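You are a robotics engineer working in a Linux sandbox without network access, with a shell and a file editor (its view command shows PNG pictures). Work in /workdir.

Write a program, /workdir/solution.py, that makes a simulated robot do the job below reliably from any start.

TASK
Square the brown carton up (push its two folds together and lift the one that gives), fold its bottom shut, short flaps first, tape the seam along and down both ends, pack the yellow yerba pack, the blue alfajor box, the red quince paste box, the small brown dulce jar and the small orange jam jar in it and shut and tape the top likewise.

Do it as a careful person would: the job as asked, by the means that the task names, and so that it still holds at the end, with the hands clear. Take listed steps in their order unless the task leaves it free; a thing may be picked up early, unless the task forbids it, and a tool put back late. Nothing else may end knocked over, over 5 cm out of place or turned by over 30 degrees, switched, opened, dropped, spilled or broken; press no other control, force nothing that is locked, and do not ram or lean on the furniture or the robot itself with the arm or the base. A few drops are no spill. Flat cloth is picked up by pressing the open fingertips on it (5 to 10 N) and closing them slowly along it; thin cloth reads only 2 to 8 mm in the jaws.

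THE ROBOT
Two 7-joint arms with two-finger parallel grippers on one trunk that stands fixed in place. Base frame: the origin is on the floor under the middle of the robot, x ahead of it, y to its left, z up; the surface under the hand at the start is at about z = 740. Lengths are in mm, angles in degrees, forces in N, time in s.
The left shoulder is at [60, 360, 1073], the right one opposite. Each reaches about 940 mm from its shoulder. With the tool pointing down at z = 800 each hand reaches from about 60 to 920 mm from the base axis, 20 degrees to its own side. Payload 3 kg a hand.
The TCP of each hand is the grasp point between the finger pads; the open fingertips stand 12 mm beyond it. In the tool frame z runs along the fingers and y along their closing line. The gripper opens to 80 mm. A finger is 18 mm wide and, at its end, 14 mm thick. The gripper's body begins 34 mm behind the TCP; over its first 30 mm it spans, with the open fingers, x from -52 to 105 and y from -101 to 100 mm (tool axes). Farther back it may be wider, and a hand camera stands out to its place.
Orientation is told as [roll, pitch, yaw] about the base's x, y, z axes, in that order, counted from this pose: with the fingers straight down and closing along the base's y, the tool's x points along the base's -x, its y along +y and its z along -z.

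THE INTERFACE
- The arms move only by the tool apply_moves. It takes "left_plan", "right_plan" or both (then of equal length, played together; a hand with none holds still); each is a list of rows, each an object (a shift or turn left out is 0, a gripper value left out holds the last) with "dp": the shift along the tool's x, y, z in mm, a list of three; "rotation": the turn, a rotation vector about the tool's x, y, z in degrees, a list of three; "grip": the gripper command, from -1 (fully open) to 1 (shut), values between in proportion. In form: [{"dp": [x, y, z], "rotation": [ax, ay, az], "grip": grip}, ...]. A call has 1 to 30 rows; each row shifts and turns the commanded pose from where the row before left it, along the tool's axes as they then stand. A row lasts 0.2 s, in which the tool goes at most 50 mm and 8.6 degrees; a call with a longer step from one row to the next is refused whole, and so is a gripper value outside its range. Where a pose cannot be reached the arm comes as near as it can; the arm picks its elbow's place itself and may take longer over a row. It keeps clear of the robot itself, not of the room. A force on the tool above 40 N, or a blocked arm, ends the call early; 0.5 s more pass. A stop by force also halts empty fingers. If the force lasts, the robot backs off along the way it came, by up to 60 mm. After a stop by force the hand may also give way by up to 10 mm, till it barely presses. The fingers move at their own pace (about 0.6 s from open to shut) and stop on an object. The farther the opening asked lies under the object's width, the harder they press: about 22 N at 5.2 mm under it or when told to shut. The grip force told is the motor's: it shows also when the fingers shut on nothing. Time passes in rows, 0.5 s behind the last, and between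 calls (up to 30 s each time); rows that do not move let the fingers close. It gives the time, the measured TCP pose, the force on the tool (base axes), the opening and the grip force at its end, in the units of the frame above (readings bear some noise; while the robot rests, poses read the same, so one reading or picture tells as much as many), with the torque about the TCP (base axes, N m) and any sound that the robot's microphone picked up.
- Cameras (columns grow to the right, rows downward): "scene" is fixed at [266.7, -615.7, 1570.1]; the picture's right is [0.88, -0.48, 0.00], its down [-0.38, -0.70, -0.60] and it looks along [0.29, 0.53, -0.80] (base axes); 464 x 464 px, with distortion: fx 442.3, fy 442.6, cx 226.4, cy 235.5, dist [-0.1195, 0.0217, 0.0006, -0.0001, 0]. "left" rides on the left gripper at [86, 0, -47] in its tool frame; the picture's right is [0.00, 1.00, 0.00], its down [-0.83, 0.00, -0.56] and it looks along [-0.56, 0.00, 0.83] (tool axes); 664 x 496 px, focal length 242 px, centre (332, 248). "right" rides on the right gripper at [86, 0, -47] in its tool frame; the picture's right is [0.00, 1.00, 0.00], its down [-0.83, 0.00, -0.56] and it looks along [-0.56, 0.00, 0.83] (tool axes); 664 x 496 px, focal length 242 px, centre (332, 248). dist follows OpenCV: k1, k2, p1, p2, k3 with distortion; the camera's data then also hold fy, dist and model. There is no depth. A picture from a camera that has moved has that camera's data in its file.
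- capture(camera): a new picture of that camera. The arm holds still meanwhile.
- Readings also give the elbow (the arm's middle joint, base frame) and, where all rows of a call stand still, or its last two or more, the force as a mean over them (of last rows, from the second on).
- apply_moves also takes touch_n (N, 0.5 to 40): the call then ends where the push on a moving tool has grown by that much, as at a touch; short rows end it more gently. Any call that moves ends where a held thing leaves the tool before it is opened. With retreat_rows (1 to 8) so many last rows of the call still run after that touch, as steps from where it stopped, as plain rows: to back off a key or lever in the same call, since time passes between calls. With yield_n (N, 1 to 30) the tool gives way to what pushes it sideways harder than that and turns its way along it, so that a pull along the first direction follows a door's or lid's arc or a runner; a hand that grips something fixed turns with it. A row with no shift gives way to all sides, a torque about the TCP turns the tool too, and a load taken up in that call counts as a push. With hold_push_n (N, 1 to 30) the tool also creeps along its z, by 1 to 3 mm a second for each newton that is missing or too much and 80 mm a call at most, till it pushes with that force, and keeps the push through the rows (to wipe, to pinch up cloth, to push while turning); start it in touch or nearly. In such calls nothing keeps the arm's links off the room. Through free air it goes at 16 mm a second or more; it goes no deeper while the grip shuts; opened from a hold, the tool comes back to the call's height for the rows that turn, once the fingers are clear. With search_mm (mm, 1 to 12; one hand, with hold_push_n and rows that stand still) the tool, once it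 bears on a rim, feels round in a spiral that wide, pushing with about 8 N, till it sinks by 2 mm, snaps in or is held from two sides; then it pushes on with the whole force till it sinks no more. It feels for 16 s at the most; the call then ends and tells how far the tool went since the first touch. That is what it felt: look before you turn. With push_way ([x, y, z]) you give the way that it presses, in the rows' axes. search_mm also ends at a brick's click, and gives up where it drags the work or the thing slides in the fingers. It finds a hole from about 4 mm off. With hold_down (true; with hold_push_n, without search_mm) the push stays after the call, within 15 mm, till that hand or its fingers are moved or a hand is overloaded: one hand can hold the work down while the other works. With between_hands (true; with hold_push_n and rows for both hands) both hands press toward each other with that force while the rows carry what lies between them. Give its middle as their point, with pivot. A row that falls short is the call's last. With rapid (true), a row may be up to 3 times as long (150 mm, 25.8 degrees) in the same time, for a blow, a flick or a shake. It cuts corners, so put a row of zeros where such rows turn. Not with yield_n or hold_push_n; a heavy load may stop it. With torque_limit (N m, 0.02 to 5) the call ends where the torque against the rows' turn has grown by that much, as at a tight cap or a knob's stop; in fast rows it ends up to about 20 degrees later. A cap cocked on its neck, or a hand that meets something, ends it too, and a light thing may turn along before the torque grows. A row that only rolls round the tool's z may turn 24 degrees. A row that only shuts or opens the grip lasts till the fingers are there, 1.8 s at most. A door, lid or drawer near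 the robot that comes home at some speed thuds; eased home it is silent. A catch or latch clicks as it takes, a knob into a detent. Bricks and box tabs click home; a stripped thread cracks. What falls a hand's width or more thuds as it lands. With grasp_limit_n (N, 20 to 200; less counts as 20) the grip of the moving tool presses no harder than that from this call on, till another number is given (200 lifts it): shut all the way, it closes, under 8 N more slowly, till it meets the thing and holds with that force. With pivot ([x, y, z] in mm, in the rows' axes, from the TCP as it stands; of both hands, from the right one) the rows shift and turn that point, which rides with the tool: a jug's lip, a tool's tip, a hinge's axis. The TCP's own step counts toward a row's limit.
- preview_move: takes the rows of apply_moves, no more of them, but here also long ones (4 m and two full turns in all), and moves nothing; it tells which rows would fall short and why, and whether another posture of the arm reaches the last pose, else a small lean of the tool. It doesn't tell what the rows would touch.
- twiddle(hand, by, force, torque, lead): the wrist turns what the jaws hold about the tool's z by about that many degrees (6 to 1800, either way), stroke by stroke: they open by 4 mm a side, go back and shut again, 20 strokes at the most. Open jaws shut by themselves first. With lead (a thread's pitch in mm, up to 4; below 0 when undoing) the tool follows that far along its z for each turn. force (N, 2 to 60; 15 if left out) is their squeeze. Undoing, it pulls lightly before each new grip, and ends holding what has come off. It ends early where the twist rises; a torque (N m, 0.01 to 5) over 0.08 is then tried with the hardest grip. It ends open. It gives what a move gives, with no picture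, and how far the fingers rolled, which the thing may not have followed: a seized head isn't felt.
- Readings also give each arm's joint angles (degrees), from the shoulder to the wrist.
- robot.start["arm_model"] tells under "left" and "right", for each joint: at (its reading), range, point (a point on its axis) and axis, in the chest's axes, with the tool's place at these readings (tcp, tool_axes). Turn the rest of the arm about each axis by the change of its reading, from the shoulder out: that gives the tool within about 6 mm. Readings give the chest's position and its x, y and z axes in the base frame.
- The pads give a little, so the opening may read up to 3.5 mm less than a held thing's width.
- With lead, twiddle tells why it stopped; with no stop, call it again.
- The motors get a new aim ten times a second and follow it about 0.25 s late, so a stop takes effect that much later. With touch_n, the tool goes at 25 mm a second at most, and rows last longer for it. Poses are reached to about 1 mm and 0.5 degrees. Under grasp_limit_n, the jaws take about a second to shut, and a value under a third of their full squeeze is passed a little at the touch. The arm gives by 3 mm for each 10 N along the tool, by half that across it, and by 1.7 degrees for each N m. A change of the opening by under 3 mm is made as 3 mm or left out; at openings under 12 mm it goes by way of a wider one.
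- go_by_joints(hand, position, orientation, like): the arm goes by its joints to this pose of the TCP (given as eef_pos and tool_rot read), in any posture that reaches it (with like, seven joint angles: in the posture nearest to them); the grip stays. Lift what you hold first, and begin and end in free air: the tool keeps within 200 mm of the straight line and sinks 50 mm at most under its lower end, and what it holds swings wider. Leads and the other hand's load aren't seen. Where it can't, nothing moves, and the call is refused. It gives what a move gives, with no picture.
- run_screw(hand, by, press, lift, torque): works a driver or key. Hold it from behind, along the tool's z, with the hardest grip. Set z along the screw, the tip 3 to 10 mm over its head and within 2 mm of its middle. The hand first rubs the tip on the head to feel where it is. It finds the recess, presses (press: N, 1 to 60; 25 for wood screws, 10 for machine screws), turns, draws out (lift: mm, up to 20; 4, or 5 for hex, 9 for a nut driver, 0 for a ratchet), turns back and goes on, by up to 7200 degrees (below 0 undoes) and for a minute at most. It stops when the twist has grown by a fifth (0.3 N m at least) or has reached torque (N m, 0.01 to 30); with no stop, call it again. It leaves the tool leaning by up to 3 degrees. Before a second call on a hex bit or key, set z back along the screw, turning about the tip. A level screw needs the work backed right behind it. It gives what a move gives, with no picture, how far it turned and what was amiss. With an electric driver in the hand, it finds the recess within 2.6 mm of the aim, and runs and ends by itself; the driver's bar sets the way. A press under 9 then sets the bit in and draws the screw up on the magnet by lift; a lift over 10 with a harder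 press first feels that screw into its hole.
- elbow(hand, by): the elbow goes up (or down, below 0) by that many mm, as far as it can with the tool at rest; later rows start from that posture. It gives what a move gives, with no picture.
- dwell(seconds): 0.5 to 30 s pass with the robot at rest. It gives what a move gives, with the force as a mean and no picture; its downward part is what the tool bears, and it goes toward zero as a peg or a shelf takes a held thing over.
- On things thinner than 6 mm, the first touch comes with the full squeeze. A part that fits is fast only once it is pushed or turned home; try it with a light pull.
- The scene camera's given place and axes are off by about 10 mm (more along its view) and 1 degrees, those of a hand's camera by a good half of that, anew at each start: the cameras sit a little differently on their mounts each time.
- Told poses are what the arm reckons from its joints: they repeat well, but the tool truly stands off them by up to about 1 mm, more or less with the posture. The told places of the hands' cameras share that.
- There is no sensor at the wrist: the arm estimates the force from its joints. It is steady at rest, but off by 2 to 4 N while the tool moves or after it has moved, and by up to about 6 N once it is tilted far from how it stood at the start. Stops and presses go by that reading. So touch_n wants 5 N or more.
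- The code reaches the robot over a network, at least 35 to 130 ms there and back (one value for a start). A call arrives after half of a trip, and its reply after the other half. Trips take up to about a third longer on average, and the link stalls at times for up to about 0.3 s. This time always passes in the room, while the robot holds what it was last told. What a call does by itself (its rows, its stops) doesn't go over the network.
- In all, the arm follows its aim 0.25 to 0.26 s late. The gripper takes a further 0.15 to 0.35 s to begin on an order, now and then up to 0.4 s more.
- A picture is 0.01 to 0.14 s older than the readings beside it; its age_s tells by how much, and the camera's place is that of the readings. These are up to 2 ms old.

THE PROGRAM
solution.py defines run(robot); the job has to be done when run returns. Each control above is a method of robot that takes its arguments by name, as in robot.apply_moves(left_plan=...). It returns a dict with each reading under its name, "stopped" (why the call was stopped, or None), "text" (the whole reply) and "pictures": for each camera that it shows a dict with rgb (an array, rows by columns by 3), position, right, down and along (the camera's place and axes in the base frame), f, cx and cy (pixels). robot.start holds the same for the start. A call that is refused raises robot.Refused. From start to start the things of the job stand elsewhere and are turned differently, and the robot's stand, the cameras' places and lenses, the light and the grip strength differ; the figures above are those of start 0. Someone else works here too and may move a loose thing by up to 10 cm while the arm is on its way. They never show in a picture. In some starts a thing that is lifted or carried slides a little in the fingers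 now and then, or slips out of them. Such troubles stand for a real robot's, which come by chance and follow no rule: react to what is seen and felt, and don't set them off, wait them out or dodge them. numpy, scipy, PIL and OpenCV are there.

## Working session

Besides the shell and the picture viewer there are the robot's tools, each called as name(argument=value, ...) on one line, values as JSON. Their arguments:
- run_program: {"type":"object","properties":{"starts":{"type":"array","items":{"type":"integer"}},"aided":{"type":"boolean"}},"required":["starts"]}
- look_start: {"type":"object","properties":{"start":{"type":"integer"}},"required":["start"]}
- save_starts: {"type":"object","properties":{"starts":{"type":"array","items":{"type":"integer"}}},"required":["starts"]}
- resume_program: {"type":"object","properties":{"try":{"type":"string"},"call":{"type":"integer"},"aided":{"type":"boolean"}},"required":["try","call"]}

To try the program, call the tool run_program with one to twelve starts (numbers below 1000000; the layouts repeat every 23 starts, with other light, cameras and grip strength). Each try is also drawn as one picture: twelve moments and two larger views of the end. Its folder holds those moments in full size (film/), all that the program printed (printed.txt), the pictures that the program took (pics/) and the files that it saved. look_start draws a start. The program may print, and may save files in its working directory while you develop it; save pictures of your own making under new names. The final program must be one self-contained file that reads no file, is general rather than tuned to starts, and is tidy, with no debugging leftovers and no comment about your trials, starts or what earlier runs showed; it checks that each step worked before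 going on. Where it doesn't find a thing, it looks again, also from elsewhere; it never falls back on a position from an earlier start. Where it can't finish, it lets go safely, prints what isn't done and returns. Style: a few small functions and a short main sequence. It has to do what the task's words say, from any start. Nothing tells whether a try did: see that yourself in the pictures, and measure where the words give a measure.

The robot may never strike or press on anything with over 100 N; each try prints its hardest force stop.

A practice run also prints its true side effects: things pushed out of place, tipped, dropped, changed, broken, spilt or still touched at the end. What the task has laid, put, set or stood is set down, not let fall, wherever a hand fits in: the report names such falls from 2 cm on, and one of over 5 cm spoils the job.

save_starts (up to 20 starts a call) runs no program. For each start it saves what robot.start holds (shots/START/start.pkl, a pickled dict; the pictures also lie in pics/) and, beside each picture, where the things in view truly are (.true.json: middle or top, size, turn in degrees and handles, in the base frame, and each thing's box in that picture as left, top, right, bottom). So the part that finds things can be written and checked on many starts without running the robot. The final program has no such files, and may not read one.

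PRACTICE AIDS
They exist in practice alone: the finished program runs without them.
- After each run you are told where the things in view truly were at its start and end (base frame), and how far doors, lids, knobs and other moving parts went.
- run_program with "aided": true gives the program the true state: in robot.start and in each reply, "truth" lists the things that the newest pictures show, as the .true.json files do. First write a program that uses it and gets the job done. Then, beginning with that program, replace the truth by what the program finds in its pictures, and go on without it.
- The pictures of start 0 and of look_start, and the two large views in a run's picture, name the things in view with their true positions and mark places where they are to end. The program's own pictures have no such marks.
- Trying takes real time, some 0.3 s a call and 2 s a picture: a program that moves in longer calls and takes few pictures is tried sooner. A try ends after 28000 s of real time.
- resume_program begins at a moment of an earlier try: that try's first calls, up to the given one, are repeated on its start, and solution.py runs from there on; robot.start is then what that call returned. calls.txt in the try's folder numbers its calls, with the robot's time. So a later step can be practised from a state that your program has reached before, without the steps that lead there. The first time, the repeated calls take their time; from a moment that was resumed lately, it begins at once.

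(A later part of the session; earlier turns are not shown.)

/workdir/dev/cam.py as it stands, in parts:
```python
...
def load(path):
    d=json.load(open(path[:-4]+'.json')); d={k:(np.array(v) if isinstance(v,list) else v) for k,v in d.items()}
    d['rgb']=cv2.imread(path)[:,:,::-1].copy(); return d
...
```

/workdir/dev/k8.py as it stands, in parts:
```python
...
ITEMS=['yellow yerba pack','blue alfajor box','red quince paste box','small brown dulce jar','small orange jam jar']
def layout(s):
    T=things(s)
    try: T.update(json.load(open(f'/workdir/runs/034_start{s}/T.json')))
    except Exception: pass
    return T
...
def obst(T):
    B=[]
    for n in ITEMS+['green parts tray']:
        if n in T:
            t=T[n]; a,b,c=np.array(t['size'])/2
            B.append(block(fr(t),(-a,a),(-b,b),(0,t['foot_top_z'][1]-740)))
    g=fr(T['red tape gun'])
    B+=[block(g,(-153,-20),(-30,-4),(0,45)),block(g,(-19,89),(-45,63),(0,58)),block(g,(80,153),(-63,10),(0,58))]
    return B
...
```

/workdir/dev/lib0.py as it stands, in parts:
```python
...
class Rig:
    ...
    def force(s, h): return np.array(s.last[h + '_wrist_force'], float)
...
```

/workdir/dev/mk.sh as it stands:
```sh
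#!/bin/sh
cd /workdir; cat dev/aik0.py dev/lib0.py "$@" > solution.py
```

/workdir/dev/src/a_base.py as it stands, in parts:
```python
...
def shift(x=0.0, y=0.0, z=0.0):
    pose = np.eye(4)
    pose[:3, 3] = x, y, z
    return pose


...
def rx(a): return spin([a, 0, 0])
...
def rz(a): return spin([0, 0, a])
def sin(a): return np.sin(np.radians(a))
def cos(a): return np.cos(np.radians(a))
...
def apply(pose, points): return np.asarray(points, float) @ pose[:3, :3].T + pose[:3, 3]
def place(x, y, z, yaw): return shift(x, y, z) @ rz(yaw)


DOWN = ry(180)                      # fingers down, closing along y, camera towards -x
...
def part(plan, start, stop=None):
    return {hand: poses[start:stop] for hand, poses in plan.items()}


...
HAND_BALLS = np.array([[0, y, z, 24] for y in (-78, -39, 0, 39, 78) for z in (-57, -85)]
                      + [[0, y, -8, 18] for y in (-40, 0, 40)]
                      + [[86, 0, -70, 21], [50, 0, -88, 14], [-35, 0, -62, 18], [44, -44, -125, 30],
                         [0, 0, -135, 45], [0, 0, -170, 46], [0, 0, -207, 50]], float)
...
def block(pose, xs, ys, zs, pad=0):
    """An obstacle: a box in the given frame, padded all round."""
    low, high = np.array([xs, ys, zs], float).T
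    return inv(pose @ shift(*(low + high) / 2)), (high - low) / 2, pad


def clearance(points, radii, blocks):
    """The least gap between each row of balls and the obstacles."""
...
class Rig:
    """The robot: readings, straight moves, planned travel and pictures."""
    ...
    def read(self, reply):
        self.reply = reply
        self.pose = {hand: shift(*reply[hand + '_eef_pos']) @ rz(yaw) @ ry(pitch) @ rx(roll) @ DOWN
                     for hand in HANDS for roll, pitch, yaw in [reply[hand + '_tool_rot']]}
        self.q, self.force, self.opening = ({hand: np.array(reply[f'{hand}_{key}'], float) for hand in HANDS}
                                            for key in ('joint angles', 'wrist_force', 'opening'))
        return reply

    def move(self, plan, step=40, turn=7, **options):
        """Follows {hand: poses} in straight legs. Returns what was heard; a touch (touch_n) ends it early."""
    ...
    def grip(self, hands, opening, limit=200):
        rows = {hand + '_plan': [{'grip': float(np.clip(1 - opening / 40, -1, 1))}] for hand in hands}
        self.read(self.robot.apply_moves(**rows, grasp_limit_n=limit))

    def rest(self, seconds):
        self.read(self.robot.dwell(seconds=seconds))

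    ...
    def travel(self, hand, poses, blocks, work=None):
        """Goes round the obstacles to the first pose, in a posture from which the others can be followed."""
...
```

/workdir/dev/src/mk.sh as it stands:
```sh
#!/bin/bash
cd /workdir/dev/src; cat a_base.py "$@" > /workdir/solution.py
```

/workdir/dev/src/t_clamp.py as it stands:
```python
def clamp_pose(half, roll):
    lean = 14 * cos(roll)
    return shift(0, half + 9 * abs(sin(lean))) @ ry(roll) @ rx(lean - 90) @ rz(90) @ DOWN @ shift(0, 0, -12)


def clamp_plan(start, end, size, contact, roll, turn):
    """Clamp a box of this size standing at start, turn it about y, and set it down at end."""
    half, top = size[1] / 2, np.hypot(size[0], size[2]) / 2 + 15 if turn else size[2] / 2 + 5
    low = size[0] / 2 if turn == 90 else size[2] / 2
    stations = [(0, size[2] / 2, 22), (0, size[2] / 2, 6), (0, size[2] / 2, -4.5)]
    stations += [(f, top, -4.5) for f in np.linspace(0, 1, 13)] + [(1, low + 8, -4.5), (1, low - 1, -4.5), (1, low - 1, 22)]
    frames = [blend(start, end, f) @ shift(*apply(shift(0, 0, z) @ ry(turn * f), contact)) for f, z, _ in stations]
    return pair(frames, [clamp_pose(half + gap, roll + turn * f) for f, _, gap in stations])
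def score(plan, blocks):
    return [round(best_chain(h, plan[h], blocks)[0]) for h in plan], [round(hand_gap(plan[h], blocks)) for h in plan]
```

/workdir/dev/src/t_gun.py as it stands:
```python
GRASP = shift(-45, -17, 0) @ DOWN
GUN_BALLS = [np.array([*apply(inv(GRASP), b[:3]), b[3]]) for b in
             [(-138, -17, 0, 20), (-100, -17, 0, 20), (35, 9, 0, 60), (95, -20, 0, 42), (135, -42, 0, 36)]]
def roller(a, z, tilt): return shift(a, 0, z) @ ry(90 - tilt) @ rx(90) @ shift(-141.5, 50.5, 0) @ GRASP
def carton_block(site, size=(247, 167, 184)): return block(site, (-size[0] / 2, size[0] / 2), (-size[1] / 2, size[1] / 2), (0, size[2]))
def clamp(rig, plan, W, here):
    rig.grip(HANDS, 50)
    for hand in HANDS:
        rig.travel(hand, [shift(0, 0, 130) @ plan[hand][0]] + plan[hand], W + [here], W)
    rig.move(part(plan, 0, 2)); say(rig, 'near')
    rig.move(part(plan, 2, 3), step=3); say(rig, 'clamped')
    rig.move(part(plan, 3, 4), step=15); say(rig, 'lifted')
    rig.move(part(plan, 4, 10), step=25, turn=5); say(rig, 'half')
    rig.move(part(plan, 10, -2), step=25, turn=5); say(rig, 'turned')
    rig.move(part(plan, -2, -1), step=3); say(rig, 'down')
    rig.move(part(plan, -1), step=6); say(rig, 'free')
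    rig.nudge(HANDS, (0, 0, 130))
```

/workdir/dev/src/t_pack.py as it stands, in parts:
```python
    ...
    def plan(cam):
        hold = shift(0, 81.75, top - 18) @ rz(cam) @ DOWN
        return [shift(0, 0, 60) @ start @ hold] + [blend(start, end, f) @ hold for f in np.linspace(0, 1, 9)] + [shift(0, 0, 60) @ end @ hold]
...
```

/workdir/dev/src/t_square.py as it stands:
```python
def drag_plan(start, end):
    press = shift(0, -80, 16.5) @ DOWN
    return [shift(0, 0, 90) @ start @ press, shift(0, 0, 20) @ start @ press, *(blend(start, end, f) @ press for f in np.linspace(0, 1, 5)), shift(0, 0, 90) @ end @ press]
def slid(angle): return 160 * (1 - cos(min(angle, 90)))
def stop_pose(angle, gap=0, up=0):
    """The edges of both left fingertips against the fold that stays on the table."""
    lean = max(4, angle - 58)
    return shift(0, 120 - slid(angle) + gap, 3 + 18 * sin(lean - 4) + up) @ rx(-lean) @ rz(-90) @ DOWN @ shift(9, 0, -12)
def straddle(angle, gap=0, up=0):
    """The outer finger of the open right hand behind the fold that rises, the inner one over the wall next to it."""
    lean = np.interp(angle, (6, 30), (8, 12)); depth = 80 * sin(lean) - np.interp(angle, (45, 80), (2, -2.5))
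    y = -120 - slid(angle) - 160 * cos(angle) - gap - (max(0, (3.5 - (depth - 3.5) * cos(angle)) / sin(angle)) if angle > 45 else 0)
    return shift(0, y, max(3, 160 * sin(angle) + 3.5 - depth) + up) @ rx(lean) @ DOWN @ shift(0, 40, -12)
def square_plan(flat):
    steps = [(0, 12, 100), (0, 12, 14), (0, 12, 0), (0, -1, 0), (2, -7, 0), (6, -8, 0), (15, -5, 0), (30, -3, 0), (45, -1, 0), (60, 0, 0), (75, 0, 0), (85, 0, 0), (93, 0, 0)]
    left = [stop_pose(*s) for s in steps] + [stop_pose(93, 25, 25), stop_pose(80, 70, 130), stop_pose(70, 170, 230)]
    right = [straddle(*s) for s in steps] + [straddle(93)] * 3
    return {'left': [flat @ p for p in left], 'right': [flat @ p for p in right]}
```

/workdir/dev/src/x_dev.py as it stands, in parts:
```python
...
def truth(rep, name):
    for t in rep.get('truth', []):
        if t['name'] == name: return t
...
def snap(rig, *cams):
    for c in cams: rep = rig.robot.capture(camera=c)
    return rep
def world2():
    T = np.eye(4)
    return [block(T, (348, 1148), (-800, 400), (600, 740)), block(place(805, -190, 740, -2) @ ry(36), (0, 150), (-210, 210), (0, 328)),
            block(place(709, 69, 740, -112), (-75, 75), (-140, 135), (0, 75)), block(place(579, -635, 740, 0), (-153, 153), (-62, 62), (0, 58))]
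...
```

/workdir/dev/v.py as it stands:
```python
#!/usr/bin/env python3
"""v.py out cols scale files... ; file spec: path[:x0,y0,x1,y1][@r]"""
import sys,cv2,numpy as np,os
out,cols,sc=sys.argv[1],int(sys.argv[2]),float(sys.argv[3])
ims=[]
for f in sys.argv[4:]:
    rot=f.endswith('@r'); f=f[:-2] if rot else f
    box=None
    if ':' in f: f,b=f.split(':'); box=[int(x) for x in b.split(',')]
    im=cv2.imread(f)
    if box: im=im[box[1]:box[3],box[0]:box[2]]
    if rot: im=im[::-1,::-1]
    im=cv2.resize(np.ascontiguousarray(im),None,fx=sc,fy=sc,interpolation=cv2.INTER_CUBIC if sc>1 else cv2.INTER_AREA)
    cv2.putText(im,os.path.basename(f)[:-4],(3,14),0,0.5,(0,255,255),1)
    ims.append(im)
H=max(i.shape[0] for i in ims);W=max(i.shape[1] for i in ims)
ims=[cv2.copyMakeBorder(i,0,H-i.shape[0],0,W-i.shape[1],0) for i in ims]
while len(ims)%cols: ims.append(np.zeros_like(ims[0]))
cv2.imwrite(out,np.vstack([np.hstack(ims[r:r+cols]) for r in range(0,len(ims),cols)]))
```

```bash
cd /workdir/dev; python3 - <<'E'
import sys
exec(open('k8.py').read().split("if __name__")[0])
for s in range(23):
    T=layout(s); c=T['brown carton']
    g=lambda n:(T[n]['centre'][:2],T[n]['yaw']) if n in T else None
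    print(s,g('brown carton'),g('carton leaflet'),g('red tape gun'),g('green parts tray'),sum(n in T for n in ITEMS))
E
ls ../runs | head -60 | tr '\n' ' '; ls ../runs/034_start1 ../runs/034_start1/pics
```

```text
0 ([521.0, -183.0], -124.0) ([813.0, -251.0], -93.0) ([507.0, -537.0], -13.0) ([640.0, 170.0], 76.0) 5
1 ([747.0, -172.0], -112.0) None ([686.0, -588.0], 11.0) ([749.0, 187.0], 65.0) 5
2 ([560.0, -235.0], -90.0) None ([579.0, -635.0], 0.0) ([709.0, 69.0], -112.0) 5
3 ([610.0, -235.0], -90.0) None ([630.0, -635.0], 0.0) ([572.0, 92.0], 158.0) 5
4 ([619.0, -287.0], -66.0) None ([732.0, -639.0], 23.0) None 5
5 ([598.0, -124.0], -78.0) None ([667.0, -528.0], -2.0) ([664.0, 219.0], -106.0) 5
6 ([606.0, -113.0], -103.0) None ([591.0, -530.0], 14.0) ([667.0, 175.0], 95.0) 5
7 ([621.0, -280.0], -86.0) None ([670.0, -659.0], 22.0) ([656.0, 90.0], -128.0) 5
8 ([495.0, -171.0], -89.0) None ([578.0, -529.0], 7.0) ([627.0, 184.0], 124.0) 5
9 ([413.0, -165.0], -79.0) ([721.0, -226.0], -84.0) ([423.0, -575.0], 16.0) ([571.0, 172.0], 101.0) 5
10 ([499.0, -237.0], -63.0) None ([574.0, -655.0], 9.0) ([657.0, 93.0], 169.0) 5
11 ([736.0, -260.0], -91.0) None ([652.0, -667.0], -9.0) ([753.0, 93.0], -8.0) 5
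002_start1 004_start0 005_start19 006_start0 006_start1 006_start10 006_start11 006_start2 006_start3 006_start4 006_start5 006_start6 006_start7 006_start8 006_start9 007_start2 008_start2 009_start2 009_start25 009_start48 010_start2 011_start2 012_start2 013_start2 014_start2 015_start2 016_start2 017_start2 018_start2 019_start2 020_start2 021_start2 022_start2 023_start2 024_start2 025_start2 026_start2 027_start2 028_start2 029_start2 030_start2 031_start2 032_start2 033_start2 034_start0 034_start1 034_start10 034_start11 034_start2 034_start3 034_start4 034_start5 034_start6 034_start7 034_start8 034_start9 035_start2 036_start2 037_start2 038_start2 ../runs/034_start1:
T.json
calls.txt
film
film.png
pics
printed.txt
solution.py

../runs/034_start1/pics:
000_left.json
000_left.png
000_right.json
000_right.png
000_scene.json
000_scene.png
002_left.json
002_left.png
003_right.json
003_right.png
004_scene.json
004_scene.png
006_left.json
006_left.png
007_right.json
007_right.png
010_left.json
010_left.png
011_right.json
011_right.png
013_left.json
013_left.png
014_right.json
014_right.pngTraceback (most recent call last):
  File "<stdin>", line 4, in <module>
KeyError: 'brown carton'
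```

```bash
cd /workdir/dev; python3 - <<'E'
exec(open('k8.py').read().split("if __name__")[0])
for s in range(12):
    T=layout(s); B=obst(T); c=T['brown carton']
    if s==4: B.append(block(np.eye(4),(500,900),(-50,200),(0,753)))
    P=square_plan(np.eye(4)); loc=np.vstack([apply(p,HAND_BALLS[:,:3]) for h in P for p in P[h][1:13]]); rad=np.tile(HAND_BALLS[:,3],24)
    out=np.array([(x,y,5) for x in np.linspace(-130,130,14) for y in np.linspace(-280,120,21) if abs(x)==130 or y in(-280,120)],float)
    res=[]
    for x in range(int(c['centre'][0]-120),int(c['centre'][0]+20),15):
        for y in range(-320,-60,10):
            for yaw in range(-30,31,10):
                F=place(x,y,740,yaw)
                g=min(clearance(apply(F,loc),rad,B),clearance(apply(F,out),np.zeros(len(out)),B))
                res.append((round(float(g)),x,y,yaw))
    res.sort(reverse=True); r=[q for q in res if q[1]>c['centre'][0]-45]
    print(s,c['centre'][:2],c['yaw']+90,res[0],r[0],max(q for q in r if abs(q[3])<=0))
E
```

```text
0 [521.0, -183.0] -34.0 (55, 461, -160, -30) (43, 521, -130, 30) (7, 491, -100, 0)
1 [747.0, -172.0] -22.0 (66, 642, -140, 30) (47, 717, -160, 20) (14, 717, -140, 0)
2 [560.0, -235.0] 0.0 (78, 440, -200, 0) (49, 530, -210, 30) (32, 530, -180, 0)
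3 [610.0, -235.0] 0.0 (47, 520, -280, -30) (39, 580, -290, -30) (1, 580, -280, 0)
4 [619.0, -287.0] 24.0 (74, 604, -320, -30) (74, 604, -320, -30) (40, 589, -250, 0)
5 [598.0, -124.0] 12.0 (87, 478, -160, -30) (65, 568, -150, -30) (39, 568, -130, 0)
6 [606.0, -113.0] -13.0 (66, 486, -190, -30) (25, 606, -120, 30) (0, 591, -100, 0)
7 [621.0, -280.0] 4.0 (90, 501, -310, -20) (50, 591, -310, -30) (30, 591, -230, 0)
8 [495.0, -171.0] 1.0 (86, 375, -160, -10) (49, 495, -190, -30) (36, 465, -140, 0)
9 [413.0, -165.0] 11.0 (83, 293, -230, -30) (49, 383, -170, -30) (21, 383, -130, 0)
10 [499.0, -237.0] 27.0 (95, 379, -260, -10) (62, 469, -310, -30) (53, 469, -250, 0)
11 [736.0, -260.0] -1.0 (42, 751, -280, 30) (42, 751, -280, 30) (7, 736, -240, 0)
```

```bash
cd /workdir/dev/src; cat > e20b.py <<'E'
def wall(rig):
    c = truth(rig.reply, 'brown carton'); w = [t for t in rig.reply['truth'] if t['name'] in ('brown carton left wall', 'brown carton right wall')]
    return (c and ([round(v) for v in c['centre']], round(c['yaw']), c['tilt'])), w and w[0]['now'], rig.force['left'].round(0), rig.force['right'].round(0)
def run(robot):
    rig = Rig(robot); W = world2()
    def flat_now(): c = truth(rig.reply, 'brown carton'); return place(*c['centre'][:2], 740, c['yaw'] + 90)
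    flat = flat_now(); goal = place(525, -190, 740, 5)
    way = drag_plan(flat, goal); rig.travel('right', way, W); rig.move({'right': way[1:2]}, step=25); rig.move({'right': way[2:3]}, step=4)
    rig.move({'right': way[3:-1]}, step=12, turn=3); rig.move({'right': way[-1:]}); print('dragged', *wall(rig))
    flat = flat_now(); plan = square_plan(flat)
    over = [flat @ straddle(a) for a in (100, 110, 125, 140, 148)]; back = [flat @ straddle(a, 0, 2.5) for a in (130, 110)] + [flat @ straddle(100, 15, 10), flat @ straddle(95, 30, 90)]
    rig.grip(['left'], 50)
    rig.travel('left', plan['left'], W); rig.travel('right', plan['right'] + over + back, W)
    rig.move(part(plan, 1, 2), step=25)
    for k in range(2, 13): rig.move(part(plan, k, k + 1), step=5); k > 2 and print(k, *wall(rig))
    rig.move(part(plan, 13), step=20); print('clear', *wall(rig))
    for p in over: rig.move({'right': [p]}, step=6); print(*wall(rig))
    rig.move({'right': back}, step=10); print('rest', *wall(rig)); rig.rest(25); print('rest', *wall(rig))
    snap(rig, 'left', 'right', 'scene')
E
./mk.sh x_dev.py t_clamp.py t_gun.py t_square.py e20b.py
```

```text
(no output)
```

run_program(starts=[2], aided=true)

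```text
start 2: the program crashed; ended at 31 s after 22 calls; force stops 1, the hardest at 42 N; side effects: encomienda right is still touched; encomienda left is still touched; picture: runs/060_start2/film.png
truly, at the start (base frame, mm): brown carton middle [560.0, -235.0, 742.0], turned -90.0 degrees; yellow yerba pack middle [721.0, 64.0, 775.0], turned -112.0 degrees; brown carton inside top [515.0, -235.0, 823.0], turned -90.0 degrees; blue alfajor box middle [806.0, 29.0, 771.0], turned -112.0 degrees; red quince paste box middle [596.0, 115.0, 767.0], turned -112.0 degrees; small brown dulce jar middle [671.0, 140.0, 779.0], turned -112.0 degrees; small orange jam jar middle [632.0, 44.0, 779.0], turned -112.0 degrees; brown carton front bottom flap middle [469.0, -235.0, 742.0], turned to 0.0 degrees (shut 90.0, open 0.0); brown carton left bottom flap middle [473.0, -195.0, 748.0], turned to 0.0 degrees (shut 90.0, open 0.0); brown carton back bottom flap middle [469.0, -395.0, 751.0], turned to 0.0 degrees (shut 90.0, open 0.0); brown carton left wall middle [560.0, -195.0, 748.0], turned to 2.0 degrees (shut 90.0, open 0.0); brown carton back wall middle [560.0, -395.0, 751.0], turned to 178.0 degrees (shut 90.0, open 0.0); brown carton front top flap middle [651.0, -235.0, 742.0], turned to 0.0 degrees (shut 90.0, open 0.0); brown carton left top flap middle [647.0, -195.0, 748.0], turned to 0.0 degrees (shut 90.0, open 0.0); brown carton back top flap middle [651.0, -395.0, 751.0], turned to 0.0 degrees (shut 90.0, open 0.0); green parts tray middle [709.0, 69.0, 746.0], turned -112.0 degrees
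truly, at the end (base frame, mm): brown carton middle [534.0, -222.0, 773.0], turned -86.0 degrees; yellow yerba pack middle [721.0, 64.0, 775.0], turned -112.0 degrees; brown carton inside top [488.0, -203.0, 852.0], turned -86.0 degrees; blue alfajor box middle [806.0, 29.0, 771.0], turned -112.0 degrees; red quince paste box middle [596.0, 115.0, 767.0], turned -112.0 degrees; small brown dulce jar middle [671.0, 140.0, 779.0], turned -112.0 degrees; small orange jam jar middle [632.0, 44.0, 779.0], turned -112.0 degrees; brown carton left wall middle [531.0, -181.0, 769.0], turned to 2.1 degrees (shut 90.0, open 0.0); brown carton back wall middle [543.0, -373.0, 825.0], turned to 177.9 degrees (shut 90.0, open 0.0); brown carton left top flap middle [618.0, -175.0, 769.0], turned to 0.0 degrees (shut 90.0, open 0.0); brown carton left bottom flap middle [444.0, -187.0, 769.0], turned to 0.0 degrees (shut 90.0, open 0.0); brown carton back top flap middle [635.0, -367.0, 825.0], turned to 0.0 degrees (shut 90.0, open 0.0); brown carton back bottom flap middle [452.0, -379.0, 825.0], turned to 0.0 degrees (shut 90.0, open 0.0); brown carton front top flap middle [625.0, -216.0, 773.0], turned to 0.0 degrees (shut 90.0, open 0.0); brown carton front bottom flap middle [443.0, -227.0, 773.0], turned to 0.1 degrees (shut 90.0, open 0.0); red tape gun middle [579.0, -635.0, 769.0], turned 0.0 degrees
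truly, parts that move: brown carton front bottom flap turns from 90 (shut) to 0 (open) degrees: 0 at the start, 0 to 0.1 on the way, 0.1 at the end; brown carton left bottom flap turns from 90 (shut) to 0 (open) degrees: 0 at the start, 0 to 0 on the way, 0 at the end; brown carton back bottom flap turns from 90 (shut) to 0 (open) degrees: 0 at the start, 0 to 0 on the way, 0 at the end; brown carton left wall turns from 90 (shut) to 0 (open) degrees: 2 at the start, 2 to 2.1 on the way, 2.1 at the end; brown carton back wall turns from 90 (shut) to 0 (open) degrees: 178 at the start, 177.9 to 178 on the way, 177.9 at the end; brown carton front top flap turns from 90 (shut) to 0 (open) degrees: 0 at the start, 0 to 0 on the way, 0 at the end; brown carton left top flap turns from 90 (shut) to 0 (open) degrees: 0 at the start, 0 to 0 on the way, 0 at the end; brown carton back top flap turns from 90 (shut) to 0 (open) degrees: 0 at the start, 0 to 0 on the way, 0 at the end
dragged ([530, -196, 742], -86, 0) 2.0 [ 0. -0.  2.] [-0. -1. -1.]
3 ([529, -196, 742], -86, 0) 2.0 [-1.  4.  2.] [ 0. -3. -0.]
4 ([529, -196, 743], -86, 0) 2.0 [-2. 16.  5.] [  2. -17.   1.]
5 ([530, -196, 745], -86, 2) 2.0 [-4. 18.  6.] [  2. -18.  -1.]
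6 ([530, -199, 752], -86, 5) 2.0 [-3. 18.  5.] [  0. -12.   0.]
7 ([531, -208, 763], -86, 10) 2.0 [-2. 25.  5.] [  1. -19.   3.]
TROUBLE ['stops so far: 1, the hardest at 42 N', 'stopped in row 7 (left hand): the force on the tool passed its limit at 42 N (the readings are from after the stop); the commanded pose is now the measured one'] [ 16.  52.  30. 100. -37.  37. -21.] [-13.  12.   1. 136.  17.  35. -30.] [[137.0, 224.0], [120.0, 224.0]]
Traceback (most recent call last):
  File "solution.py", line 417, in run
    for k in range(2, 13): rig.move(part(plan, k, k + 1), step=5); k > 2 and print(k, *wall(rig))
                           ~~~~~~~~^^^^^^^^^^^^^^^^^^^^^^^^^^^^^^
  File "solution.py", line 350, in _loud_move
    try: return _move(self, plan, **k)
                ~~~~~^^^^^^^^^^^^^^^^^
  File "solution.py", line 231, in move
    raise Trouble(reply['stopped'] or 'an arm fell short of its aim')
<run_path>.Trouble: stopped in row 7 (left hand): the force on the tool passed its limit at 42 N (the readings are from after the stop); the commanded pose is now the measured one
```

```bash
cd /workdir/dev/src; grep -h -A0 '"now"' ../../shots/*/pics/000_scene.true.json >/dev/null; python3 - <<'E'
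import json,glob
print({t['now'] for f in glob.glob('/workdir/shots/*/pics/*.true.json') for t in json.load(open(f))['things'] if t['name']=='brown carton left wall'},{tuple(t['size']) for f in glob.glob('/workdir/shots/*/pics/*.true.json') for t in json.load(open(f))['things'] if t['name']=='brown carton'})
E
sed -n 8,18p ../../runs/060_start2/calls.txt | tr '\n' ';'
cat > e20c.py <<'E'
def wall(rig):
    w = [t for t in rig.reply['truth'] if t['name'] in ('brown carton left wall', 'brown carton right wall')]
    return f"{w and w[0]['now']}/{rig.force['left'][1]:.0f}"
def run(robot):
    rig = Rig(robot); W = world2()
    def flat_now(): c = truth(rig.reply, 'brown carton'); return place(*c['centre'][:2], 740, c['yaw'] + 90)
    for ll, lz, rl, rz_ in ((4, 3, 8, 9), (4, 3, 8, 7), (4, 3, 8, 11), (4, 3, 15, 9), (12, 3, 8, 9), (12, 1.5, 8, 9), (4, 1.5, 8, 9), (0, 1.5, 8, 9), (12, 1.5, 8, 3), (12, 3, 8, 3), (12, 3, 8, 6), (8, 2, 8, 8)):
        flat = flat_now()
        def both(gap, lift=0, up=0):
            return {'left': [flat @ shift(0, 120 + gap, lz + up) @ rx(-ll) @ rz(-90) @ DOWN @ shift(9, 0, -12)],
                    'right': [flat @ shift(0, -280 - gap, rz_ + lift + up) @ rx(rl) @ DOWN @ shift(0, 40, -12)]}
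        rig.move(both(10, 0, 15), step=15); rig.move(both(10), step=5); rig.move(both(0), step=5); out = []
        for gap, lift in ((-4, 0), (-7, 0), (-8, 5), (-8, 12), (-8, 25)):
            rig.move(both(gap, lift), step=3); out.append(wall(rig))
        rig.move(both(-3, 0), step=5); rig.move(both(10), step=5); print(ll, lz, rl, rz_, out, wall(rig))
E
./mk.sh x_dev.py t_clamp.py t_gun.py t_square.py e20c.py
```

```text
{2.0} {(240.0, 101.0, 4.0)}
8 11.6 s apply_moves;9 13.1 s go_by_joints;10 14.5 s go_by_joints;11 15.5 s apply_moves;12 16.6 s apply_moves;13 18.2 s go_by_joints;14 19.1 s apply_moves;15 20.5 s apply_moves;16 21.7 s apply_moves;17 23.0 s apply_moves;18 24.0 s apply_moves;
```

resume_program(try="060_start2", call=16, aided=true)

```text
start 2: the program ran to its end; ended at 176 s after 120 calls; force stops 0; side effects: none; picture: runs/061_start2/film.png
truly, at the start (base frame, mm): brown carton middle [560.0, -235.0, 742.0], turned -90.0 degrees; yellow yerba pack middle [721.0, 64.0, 775.0], turned -112.0 degrees; brown carton inside top [515.0, -235.0, 823.0], turned -90.0 degrees; blue alfajor box middle [806.0, 29.0, 771.0], turned -112.0 degrees; red quince paste box middle [596.0, 115.0, 767.0], turned -112.0 degrees; small brown dulce jar middle [671.0, 140.0, 779.0], turned -112.0 degrees; small orange jam jar middle [632.0, 44.0, 779.0], turned -112.0 degrees; brown carton front bottom flap middle [469.0, -235.0, 742.0], turned to 0.0 degrees (shut 90.0, open 0.0); brown carton left bottom flap middle [473.0, -195.0, 748.0], turned to 0.0 degrees (shut 90.0, open 0.0); brown carton back bottom flap middle [469.0, -395.0, 751.0], turned to 0.0 degrees (shut 90.0, open 0.0); brown carton left wall middle [560.0, -195.0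, 748.0], turned to 2.0 degrees (shut 90.0, open 0.0); brown carton back wall middle [560.0, -395.0, 751.0], turned to 178.0 degrees (shut 90.0, open 0.0); brown carton front top flap middle [651.0, -235.0, 742.0], turned to 0.0 degrees (shut 90.0, open 0.0); brown carton left top flap middle [647.0, -195.0, 748.0], turned to 0.0 degrees (shut 90.0, open 0.0); brown carton back top flap middle [651.0, -395.0, 751.0], turned to 0.0 degrees (shut 90.0, open 0.0); green parts tray middle [709.0, 69.0, 746.0], turned -112.0 degrees
truly, at the end (base frame, mm): brown carton middle [522.0, -162.0, 742.0], turned -87.0 degrees; yellow yerba pack middle [721.0, 64.0, 775.0], turned -112.0 degrees; brown carton inside top [477.0, -165.0, 823.0], turned -87.0 degrees; blue alfajor box middle [806.0, 29.0, 771.0], turned -112.0 degrees; red quince paste box middle [596.0, 115.0, 767.0], turned -112.0 degrees; small brown dulce jar middle [671.0, 140.0, 779.0], turned -112.0 degrees; small orange jam jar middle [632.0, 44.0, 779.0], turned -112.0 degrees; brown carton back wall middle [531.0, -322.0, 751.0], turned to 178.0 degrees (shut 90.0, open 0.0); brown carton left wall middle [519.0, -122.0, 748.0], turned to 2.0 degrees (shut 90.0, open 0.0); brown carton back top flap middle [622.0, -317.0, 751.0], turned to 0.0 degrees (shut 90.0, open 0.0); brown carton left top flap middle [607.0, -117.0, 748.0], turned to 0.0 degrees (shut 90.0, open 0.0); brown carton back bottom flap middle [439.0, -327.0, 751.0], turned to 0.0 degrees (shut 90.0, open 0.0); brown carton left bottom flap middle [432.0, -127.0, 748.0], turned to 0.0 degrees (shut 90.0, open 0.0); brown carton front top flap middle [613.0, -157.0, 742.0], turned to 0.0 degrees (shut 90.0, open 0.0); brown carton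 front bottom flap middle [430.0, -167.0, 742.0], turned to 0.0 degrees (shut 90.0, open 0.0); green parts tray middle [709.0, 69.0, 746.0], turned -112.0 degrees
truly, parts that move: brown carton front bottom flap turns from 90 (shut) to 0 (open) degrees: 0 at the start, 0 to 0.1 on the way, 0 at the end; brown carton left bottom flap turns from 90 (shut) to 0 (open) degrees: 0 at the start, 0 to 0 on the way, 0 at the end; brown carton back bottom flap turns from 90 (shut) to 0 (open) degrees: 0 at the start, 0 to 0 on the way, 0 at the end; brown carton left wall turns from 90 (shut) to 0 (open) degrees: 2 at the start, 2 to 11.8 on the way, 2 at the end; brown carton back wall turns from 90 (shut) to 0 (open) degrees: 178 at the start, 168.2 to 178 on the way, 178 at the end; brown carton front top flap turns from 90 (shut) to 0 (open) degrees: 0 at the start, 0 to 0 on the way, 0 at the end; brown carton left top flap turns from 90 (shut) to 0 (open) degrees: 0 at the start, 0 to 0 on the way, 0 at the end; brown carton back top flap turns from 90 (shut) to 0 (open) degrees: 0 at the start, 0 to 0 on the way, 0 at the end
4 3 8 9 ['2.0/8', '2.5/16', '4.2/18', '6.7/18', '11.5/15'] 2.0/-3
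4 3 8 7 ['2.0/9', '2.0/15', '4.5/17', '6.7/17', '11.6/16'] 2.0/-1
4 3 8 11 ['2.0/10', '2.3/16', '4.3/18', '6.8/18', '11.6/16'] 2.0/-2
4 3 15 9 ['2.0/9', '2.4/14', '4.4/18', '6.9/17', '11.6/15'] 2.0/-1
12 3 8 9 ['2.0/7', '2.4/16', '4.3/18', '6.7/17', '11.6/15'] 2.0/-2
12 1.5 8 9 ['2.1/10', '2.3/16', '4.3/17', '6.8/17', '11.7/15'] 2.0/-2
4 1.5 8 9 ['2.0/10', '2.3/15', '4.2/18', '6.7/18', '11.5/15'] 2.0/-1
0 1.5 8 9 ['2.0/9', '2.3/19', '4.3/19', '6.9/19', '11.8/18'] 2.0/-1
12 1.5 8 3 ['2.0/10', '2.0/18', '2.0/19', '2.1/20', '2.1/20'] 2.0/-1
12 3 8 3 ['2.0/7', '2.0/8', '2.0/8', '2.0/8', '2.0/8'] 2.0/-4
12 3 8 6 ['2.0/8', '2.0/9', '2.0/6', '2.0/6', '2.0/6'] 2.0/-5
8 2 8 8 ['2.0/12', '2.0/20', '4.1/22', '6.6/20', '11.4/19'] 2.0/-1
```

```bash
cd /workdir/dev/src; python3 - <<'E'
s=open('t_square.py').read()
a=s.index("    lean = np.interp(angle, (6, 30)"); b=s.index("def square_plan")
s=s[:a]+'''    depth = np.interp(angle, (2, 30, 60, 85), (3.1, 4, 7, 16.4))
    y = -120 - slid(angle) - 160 * cos(angle) - gap - (max(0, (3.5 - (depth - 3.5) * cos(angle)) / sin(angle)) if angle > 45 else 0)
    return shift(0, y, 160 * sin(max(angle, 2)) + 7 - depth + up) @ rx(np.interp(angle, (45, 80), (8, 10))) @ DOWN @ shift(0, 40, -12)
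'''+s[b:]
s=s.replace("lean = max(4, angle - 58)","lean = max(6, angle - 58)").replace("3 + 18 * sin(lean - 4)","2.5 + 18 * sin(lean - 6)")
open('t_square.py','w').write(s)
s=open('e20b.py').read()
a=s.index("    flat = flat_now(); goal"); b=s.index("    flat = flat_now(); plan")
s=s[:a]+s[b:]
s=s.replace("""    rig.grip(['left'], 50)
    rig.travel('left', plan['left'], W); rig.travel('right', plan['right'] + over + back, W)
""","")
open('e20d.py','w').write(s)
E
./mk.sh x_dev.py t_clamp.py t_gun.py t_square.py e20d.py
```

```text
(no output)
```

resume_program(try="060_start2", call=15, aided=true)

```text
start 2: the program crashed; ended at 48 s after 15 calls; force stops 1, the hardest at 40 N; side effects: encomienda right is still touched; encomienda back is still touched; picture: runs/062_start2/film.png
truly, at the start (base frame, mm): brown carton middle [560.0, -235.0, 742.0], turned -90.0 degrees; yellow yerba pack middle [721.0, 64.0, 775.0], turned -112.0 degrees; brown carton inside top [515.0, -235.0, 823.0], turned -90.0 degrees; blue alfajor box middle [806.0, 29.0, 771.0], turned -112.0 degrees; red quince paste box middle [596.0, 115.0, 767.0], turned -112.0 degrees; small brown dulce jar middle [671.0, 140.0, 779.0], turned -112.0 degrees; small orange jam jar middle [632.0, 44.0, 779.0], turned -112.0 degrees; brown carton front bottom flap middle [469.0, -235.0, 742.0], turned to 0.0 degrees (shut 90.0, open 0.0); brown carton left bottom flap middle [473.0, -195.0, 748.0], turned to 0.0 degrees (shut 90.0, open 0.0); brown carton back bottom flap middle [469.0, -395.0, 751.0], turned to 0.0 degrees (shut 90.0, open 0.0); brown carton left wall middle [560.0, -195.0, 748.0], turned to 2.0 degrees (shut 90.0, open 0.0); brown carton back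 wall middle [560.0, -395.0, 751.0], turned to 178.0 degrees (shut 90.0, open 0.0); brown carton front top flap middle [651.0, -235.0, 742.0], turned to 0.0 degrees (shut 90.0, open 0.0); brown carton left top flap middle [647.0, -195.0, 748.0], turned to 0.0 degrees (shut 90.0, open 0.0); brown carton back top flap middle [651.0, -395.0, 751.0], turned to 0.0 degrees (shut 90.0, open 0.0); green parts tray middle [709.0, 69.0, 746.0], turned -112.0 degrees
truly, at the end (base frame, mm): brown carton middle [542.0, -345.0, 742.0], turned -85.0 degrees; yellow yerba pack middle [721.0, 64.0, 775.0], turned -112.0 degrees; blue alfajor box middle [806.0, 29.0, 771.0], turned -112.0 degrees; red quince paste box middle [596.0, 115.0, 767.0], turned -112.0 degrees; small brown dulce jar middle [671.0, 140.0, 779.0], turned -112.0 degrees; small orange jam jar middle [632.0, 44.0, 779.0], turned -112.0 degrees; brown carton back wall middle [540.0, -311.0, 902.0], turned to 77.7 degrees (shut 90.0, open 0.0); brown carton right wall middle [551.0, -449.0, 822.0], turned to 102.3 degrees (shut 90.0, open 0.0); brown carton back top flap middle [631.0, -303.0, 902.0], turned to 0.1 degrees (shut 90.0, open 0.0); brown carton back bottom flap middle [449.0, -319.0, 902.0], turned to 0.1 degrees (shut 90.0, open 0.0); brown carton right top flap middle [639.0, -442.0, 822.0], turned to -0.0 degrees (shut 90.0, open 0.0); brown carton right bottom flap middle [464.0, -457.0, 822.0], turned to -0.0 degrees (shut 90.0, open 0.0); brown carton front top flap middle [633.0, -337.0, 742.0], turned to 0.0 degrees (shut 90.0, open 0.0); brown carton front bottom flap middle [451.0, -353.0, 742.0], turned to 0.1 degrees (shut 90.0, open 0.0); brown carton left wall middle [531.0, -207.0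, 821.0], turned to 102.3 degrees (shut 90.0, open 0.0); brown carton left top flap middle [618.0, -199.0, 821.0], turned to 0.0 degrees (shut 90.0, open 0.0)
truly, parts that move: brown carton front bottom flap turns from 90 (shut) to 0 (open) degrees: 0 at the start, 0 to 0.1 on the way, 0.1 at the end; brown carton left bottom flap turns from 90 (shut) to 0 (open) degrees: 0 at the start, 0 to 0 on the way, 0 at the end; brown carton back bottom flap turns from 90 (shut) to 0 (open) degrees: 0 at the start, 0 to 0.1 on the way, 0.1 at the end; brown carton left wall turns from 90 (shut) to 0 (open) degrees: 2 at the start, 2 to 102.3 on the way, 102.3 at the end; brown carton back wall turns from 90 (shut) to 0 (open) degrees: 178 at the start, 77.7 to 178 on the way, 77.7 at the end; brown carton front top flap turns from 90 (shut) to 0 (open) degrees: 0 at the start, 0 to 0 on the way, 0 at the end; brown carton left top flap turns from 90 (shut) to 0 (open) degrees: 0 at the start, 0 to 0 on the way, 0 at the end; brown carton back top flap turns from 90 (shut) to 0 (open) degrees: 0 at the start, 0 to 0.1 on the way, 0.1 at the end
3 ([530, -196, 742], -86, 0) 2.0 [-0.  2.  3.] [-0. -3.  0.]
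4 ([530, -196, 742], -86, 0) 2.4 [-1. 15.  6.] [  0. -16.   1.]
5 ([530, -197, 742], -86, 0) 6.5 [-1. 18.  7.] [  1. -15.   0.]
6 ([530, -201, 743], -86, 1) 13.7 [-1. 12.  5.] [ 1. -8. -1.]
7 ([530, -217, 742], -86, 0) 29.4 [-1.  9.  4.] [-0. -4.  0.]
8 ([532, -241, 742], -85, 0) 43.2 [1. 8. 2.] [-0. -2. -0.]
9 ([535, -275, 742], -86, 0) 57.5 [0. 7. 3.] [ 0. -4.  0.]
10 ([539, -311, 742], -86, 0) 71.3 [-0. 14.  2.] [  2. -10.  10.]
11 ([541, -336, 744], -86, 1) 81.1 [-1. 15.  1.] [ 1. -9. 19.]
12 ([542, -350, 745], -85, 2) 89.5 [-1. 14. -1.] [-1. -7. 24.]
clear ([542, -350, 742], -85, 0) 88.1 [-0. -1.  2.] [-1. -3. 27.]
([542, -350, 742], -85, 0) 95.0 [-0. -0.  2.] [-2. -0. 31.]
TROUBLE ['stops so far: 1, the hardest at 40 N', 'stopped in row 5 (right hand): the force on the tool passed its limit at 40 N (the readings are from after the stop); the commanded pose is now the measured one'] [-31.  23.  70. 124. -19.  42. -36.] [ -6.   4.   1. 138.  10.  38. -17.] [[137.0, 265.0], [116.0, 265.0]]
Traceback (most recent call last):
  File "solution.py", line 414, in run
    for p in over: rig.move({'right': [p]}, step=6); print(*wall(rig))
                   ~~~~~~~~^^^^^^^^^^^^^^^^^^^^^^^^
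  File "solution.py", line 350, in _loud_move
    try: return _move(self, plan, **k)
                ~~~~~^^^^^^^^^^^^^^^^^
  File "solution.py", line 231, in move
    raise Trouble(reply['stopped'] or 'an arm fell short of its aim')
<run_path>.Trouble: stopped in row 5 (right hand): the force on the tool passed its limit at 40 N (the readings are from after the stop); the commanded pose is now the measured one
```

```bash
cd /workdir/dev/src; python3 - <<'E'
s=open('t_square.py').read()
a=s.index("    depth = np.interp(angle, (2, 30, 60, 85)"); b=s.index("def square_plan")
s=s[:a]+'''    press = np.interp(angle, (45, 75, 90, 110, 150), (0.5, 3, 5, 4, -1))
    return shift(0, -120 - slid(angle) - 160 * cos(angle) - gap, 160 * sin(max(angle, 2)) + 3.5 - press + up) @ rx(8) @ DOWN @ shift(0, 40, -12)
'''+s[b:]
open('t_square.py','w').write(s)
s=open('e20d.py').read()
s=s.replace("k > 2 and print","k > 7 and print").replace("(100, 110, 125, 140, 148)","(100, 110, 125, 140, 148)").replace("[flat @ straddle(a, 0, 2.5) for a in (130, 110)] + [flat @ straddle(100, 15, 10), flat @ straddle(95, 30, 90)]","[flat @ straddle(a, 0, 2.5) for a in (130, 110)] + [flat @ straddle(100, 0, 10), flat @ straddle(95, 0, 90)]")
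open('e20d.py','w').write(s)
E
./mk.sh x_dev.py t_clamp.py t_gun.py t_square.py e20d.py
```

```text
(no output)
```

resume_program(try="060_start2", call=15, aided=true)

```text
start 2: the program crashed; ended at 31 s after 8 calls; force stops 1, the hardest at 40 N; side effects: encomienda right is still touched; encomienda back is still touched; encomienda left is still touched; picture: runs/063_start2/film.png
truly, at the start (base frame, mm): brown carton middle [560.0, -235.0, 742.0], turned -90.0 degrees; yellow yerba pack middle [721.0, 64.0, 775.0], turned -112.0 degrees; brown carton inside top [515.0, -235.0, 823.0], turned -90.0 degrees; blue alfajor box middle [806.0, 29.0, 771.0], turned -112.0 degrees; red quince paste box middle [596.0, 115.0, 767.0], turned -112.0 degrees; small brown dulce jar middle [671.0, 140.0, 779.0], turned -112.0 degrees; small orange jam jar middle [632.0, 44.0, 779.0], turned -112.0 degrees; brown carton front bottom flap middle [469.0, -235.0, 742.0], turned to 0.0 degrees (shut 90.0, open 0.0); brown carton left bottom flap middle [473.0, -195.0, 748.0], turned to 0.0 degrees (shut 90.0, open 0.0); brown carton back bottom flap middle [469.0, -395.0, 751.0], turned to 0.0 degrees (shut 90.0, open 0.0); brown carton left wall middle [560.0, -195.0, 748.0], turned to 2.0 degrees (shut 90.0, open 0.0); brown carton back wall middle [560.0, -395.0, 751.0], turned to 178.0 degrees (shut 90.0, open 0.0); brown carton front top flap middle [651.0, -235.0, 742.0], turned to 0.0 degrees (shut 90.0, open 0.0); brown carton left top flap middle [647.0, -195.0, 748.0], turned to 0.0 degrees (shut 90.0, open 0.0); brown carton back top flap middle [651.0, -395.0, 751.0], turned to 0.0 degrees (shut 90.0, open 0.0); green parts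 tray middle [709.0, 69.0, 746.0], turned -112.0 degrees
truly, at the end (base frame, mm): brown carton middle [530.0, -221.0, 744.0], turned -86.0 degrees; yellow yerba pack middle [721.0, 64.0, 775.0], turned -112.0 degrees; brown carton inside top [486.0, -223.0, 825.0], turned -86.0 degrees; blue alfajor box middle [806.0, 29.0, 771.0], turned -112.0 degrees; red quince paste box middle [596.0, 115.0, 767.0], turned -112.0 degrees; small brown dulce jar middle [671.0, 140.0, 779.0], turned -112.0 degrees; small orange jam jar middle [632.0, 44.0, 779.0], turned -112.0 degrees; brown carton back wall middle [540.0, -357.0, 830.0], turned to 149.6 degrees (shut 90.0, open 0.0); brown carton left wall middle [526.0, -168.0, 787.0], turned to 30.4 degrees (shut 90.0, open 0.0); brown carton left top flap middle [614.0, -162.0, 787.0], turned to 0.0 degrees (shut 90.0, open 0.0); brown carton back top flap middle [631.0, -350.0, 830.0], turned to 0.0 degrees (shut 90.0, open 0.0); brown carton back bottom flap middle [449.0, -364.0, 830.0], turned to 0.0 degrees (shut 90.0, open 0.0); brown carton left bottom flap middle [439.0, -175.0, 787.0], turned to 0.0 degrees (shut 90.0, open 0.0); brown carton front top flap middle [621.0, -214.0, 744.0], turned to 0.0 degrees (shut 90.0, open 0.0); brown carton front bottom flap middle [439.0, -228.0, 743.0], turned to 0.1 degrees (shut 90.0, open 0.0); red tape gun middle [579.0, -635.0, 769.0], turned 0.0 degrees
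truly, parts that move: brown carton front bottom flap turns from 90 (shut) to 0 (open) degrees: 0 at the start, 0 to 0.1 on the way, 0.1 at the end; brown carton left bottom flap turns from 90 (shut) to 0 (open) degrees: 0 at the start, 0 to 0 on the way, 0 at the end; brown carton back bottom flap turns from 90 (shut) to 0 (open) degrees: 0 at the start, 0 to 0 on the way, 0 at the end; brown carton left wall turns from 90 (shut) to 0 (open) degrees: 2 at the start, 2 to 30.4 on the way, 30.4 at the end; brown carton back wall turns from 90 (shut) to 0 (open) degrees: 178 at the start, 149.6 to 178 on the way, 149.6 at the end; brown carton front top flap turns from 90 (shut) to 0 (open) degrees: 0 at the start, 0 to 0 on the way, 0 at the end; brown carton left top flap turns from 90 (shut) to 0 (open) degrees: 0 at the start, 0 to 0 on the way, 0 at the end; brown carton back top flap turns from 90 (shut) to 0 (open) degrees: 0 at the start, 0 to 0 on the way, 0 at the end
TROUBLE ['stops so far: 1, the hardest at 40 N', 'stopped in row 3 (left hand): the force on the tool passed its limit at 40 N (the readings are from after the stop); the commanded pose is now the measured one'] [ 14.  51.  31. 104. -37.  32. -20.] [-10.  15.  -0. 137.  15.  31. -27.] [[137.0, 224.0], [118.0, 224.0]]
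Traceback (most recent call last):
  File "solution.py", line 411, in run
    for k in range(2, 13): rig.move(part(plan, k, k + 1), step=5); k > 7 and print(k, *wall(rig))
                           ~~~~~~~~^^^^^^^^^^^^^^^^^^^^^^^^^^^^^^
  File "solution.py", line 350, in _loud_move
    try: return _move(self, plan, **k)
                ~~~~~^^^^^^^^^^^^^^^^^
  File "solution.py", line 231, in move
    raise Trouble(reply['stopped'] or 'an arm fell short of its aim')
<run_path>.Trouble: stopped in row 3 (left hand): the force on the tool passed its limit at 40 N (the readings are from after the stop); the commanded pose is now the measured one
```

```bash
cd /workdir; ls runs/063_start2/film; cat runs/063_start2/calls.txt | tail -9; python3 dev/v.py dev/a.png 2 1.2 $(ls runs/063_start2/film/* | tail -2)
```

```text
00_19s.png
01_19s.png
02_25s.png
03_25s.png
04_25s.png
05_25s.png
06_30s.png
07_30s.png
08_30s.png
09_30s.png
10_31s.png
11_31s.png
15 20.5 s apply_moves
16 21.3 s apply_moves
17 22.6 s apply_moves
18 23.8 s apply_moves
19 24.9 s apply_moves
20 26.1 s apply_moves
21 27.8 s apply_moves
22 30.0 s apply_moves
23 31.2 s apply_moves
```

View /workdir/dev/a.png

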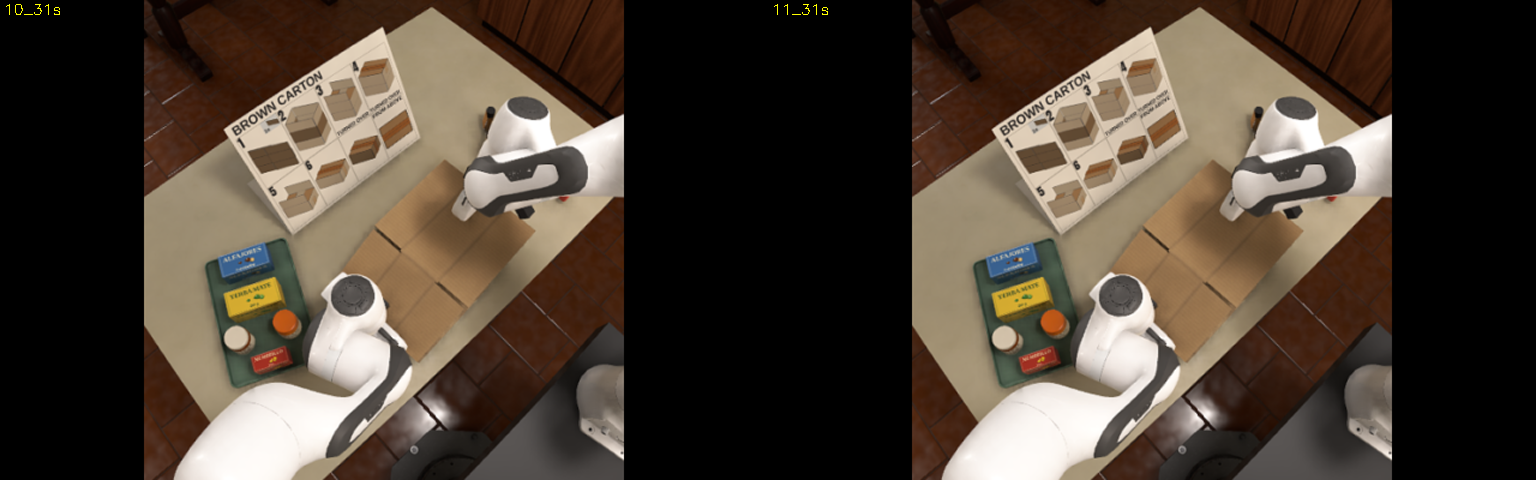

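```bash
cd /workdir/dev/src; python3 - <<'E'
import json,glob
print({t['foot_top_z'][0] for f in glob.glob('/workdir/shots/*/pics/*.true.json') for t in json.load(open(f))['things'] if t['name'] in('brown carton','green parts tray')})
s=open('t_square.py').read()
s=s.replace("lean = max(6, angle - 58)","lean = max(3, angle - 58)").replace("2.5 + 18 * sin(lean - 6)","1.9 + 22 * sin(lean)")
open('t_square.py','w').write(s)
s=open('e20d.py').read()
s=s.replace("k > 7 and print","k > 3 and print")
open('e20d.py','w').write(s)
E
./mk.sh x_dev.py t_clamp.py t_gun.py t_square.py e20d.py
```

```text
{740.0}
```

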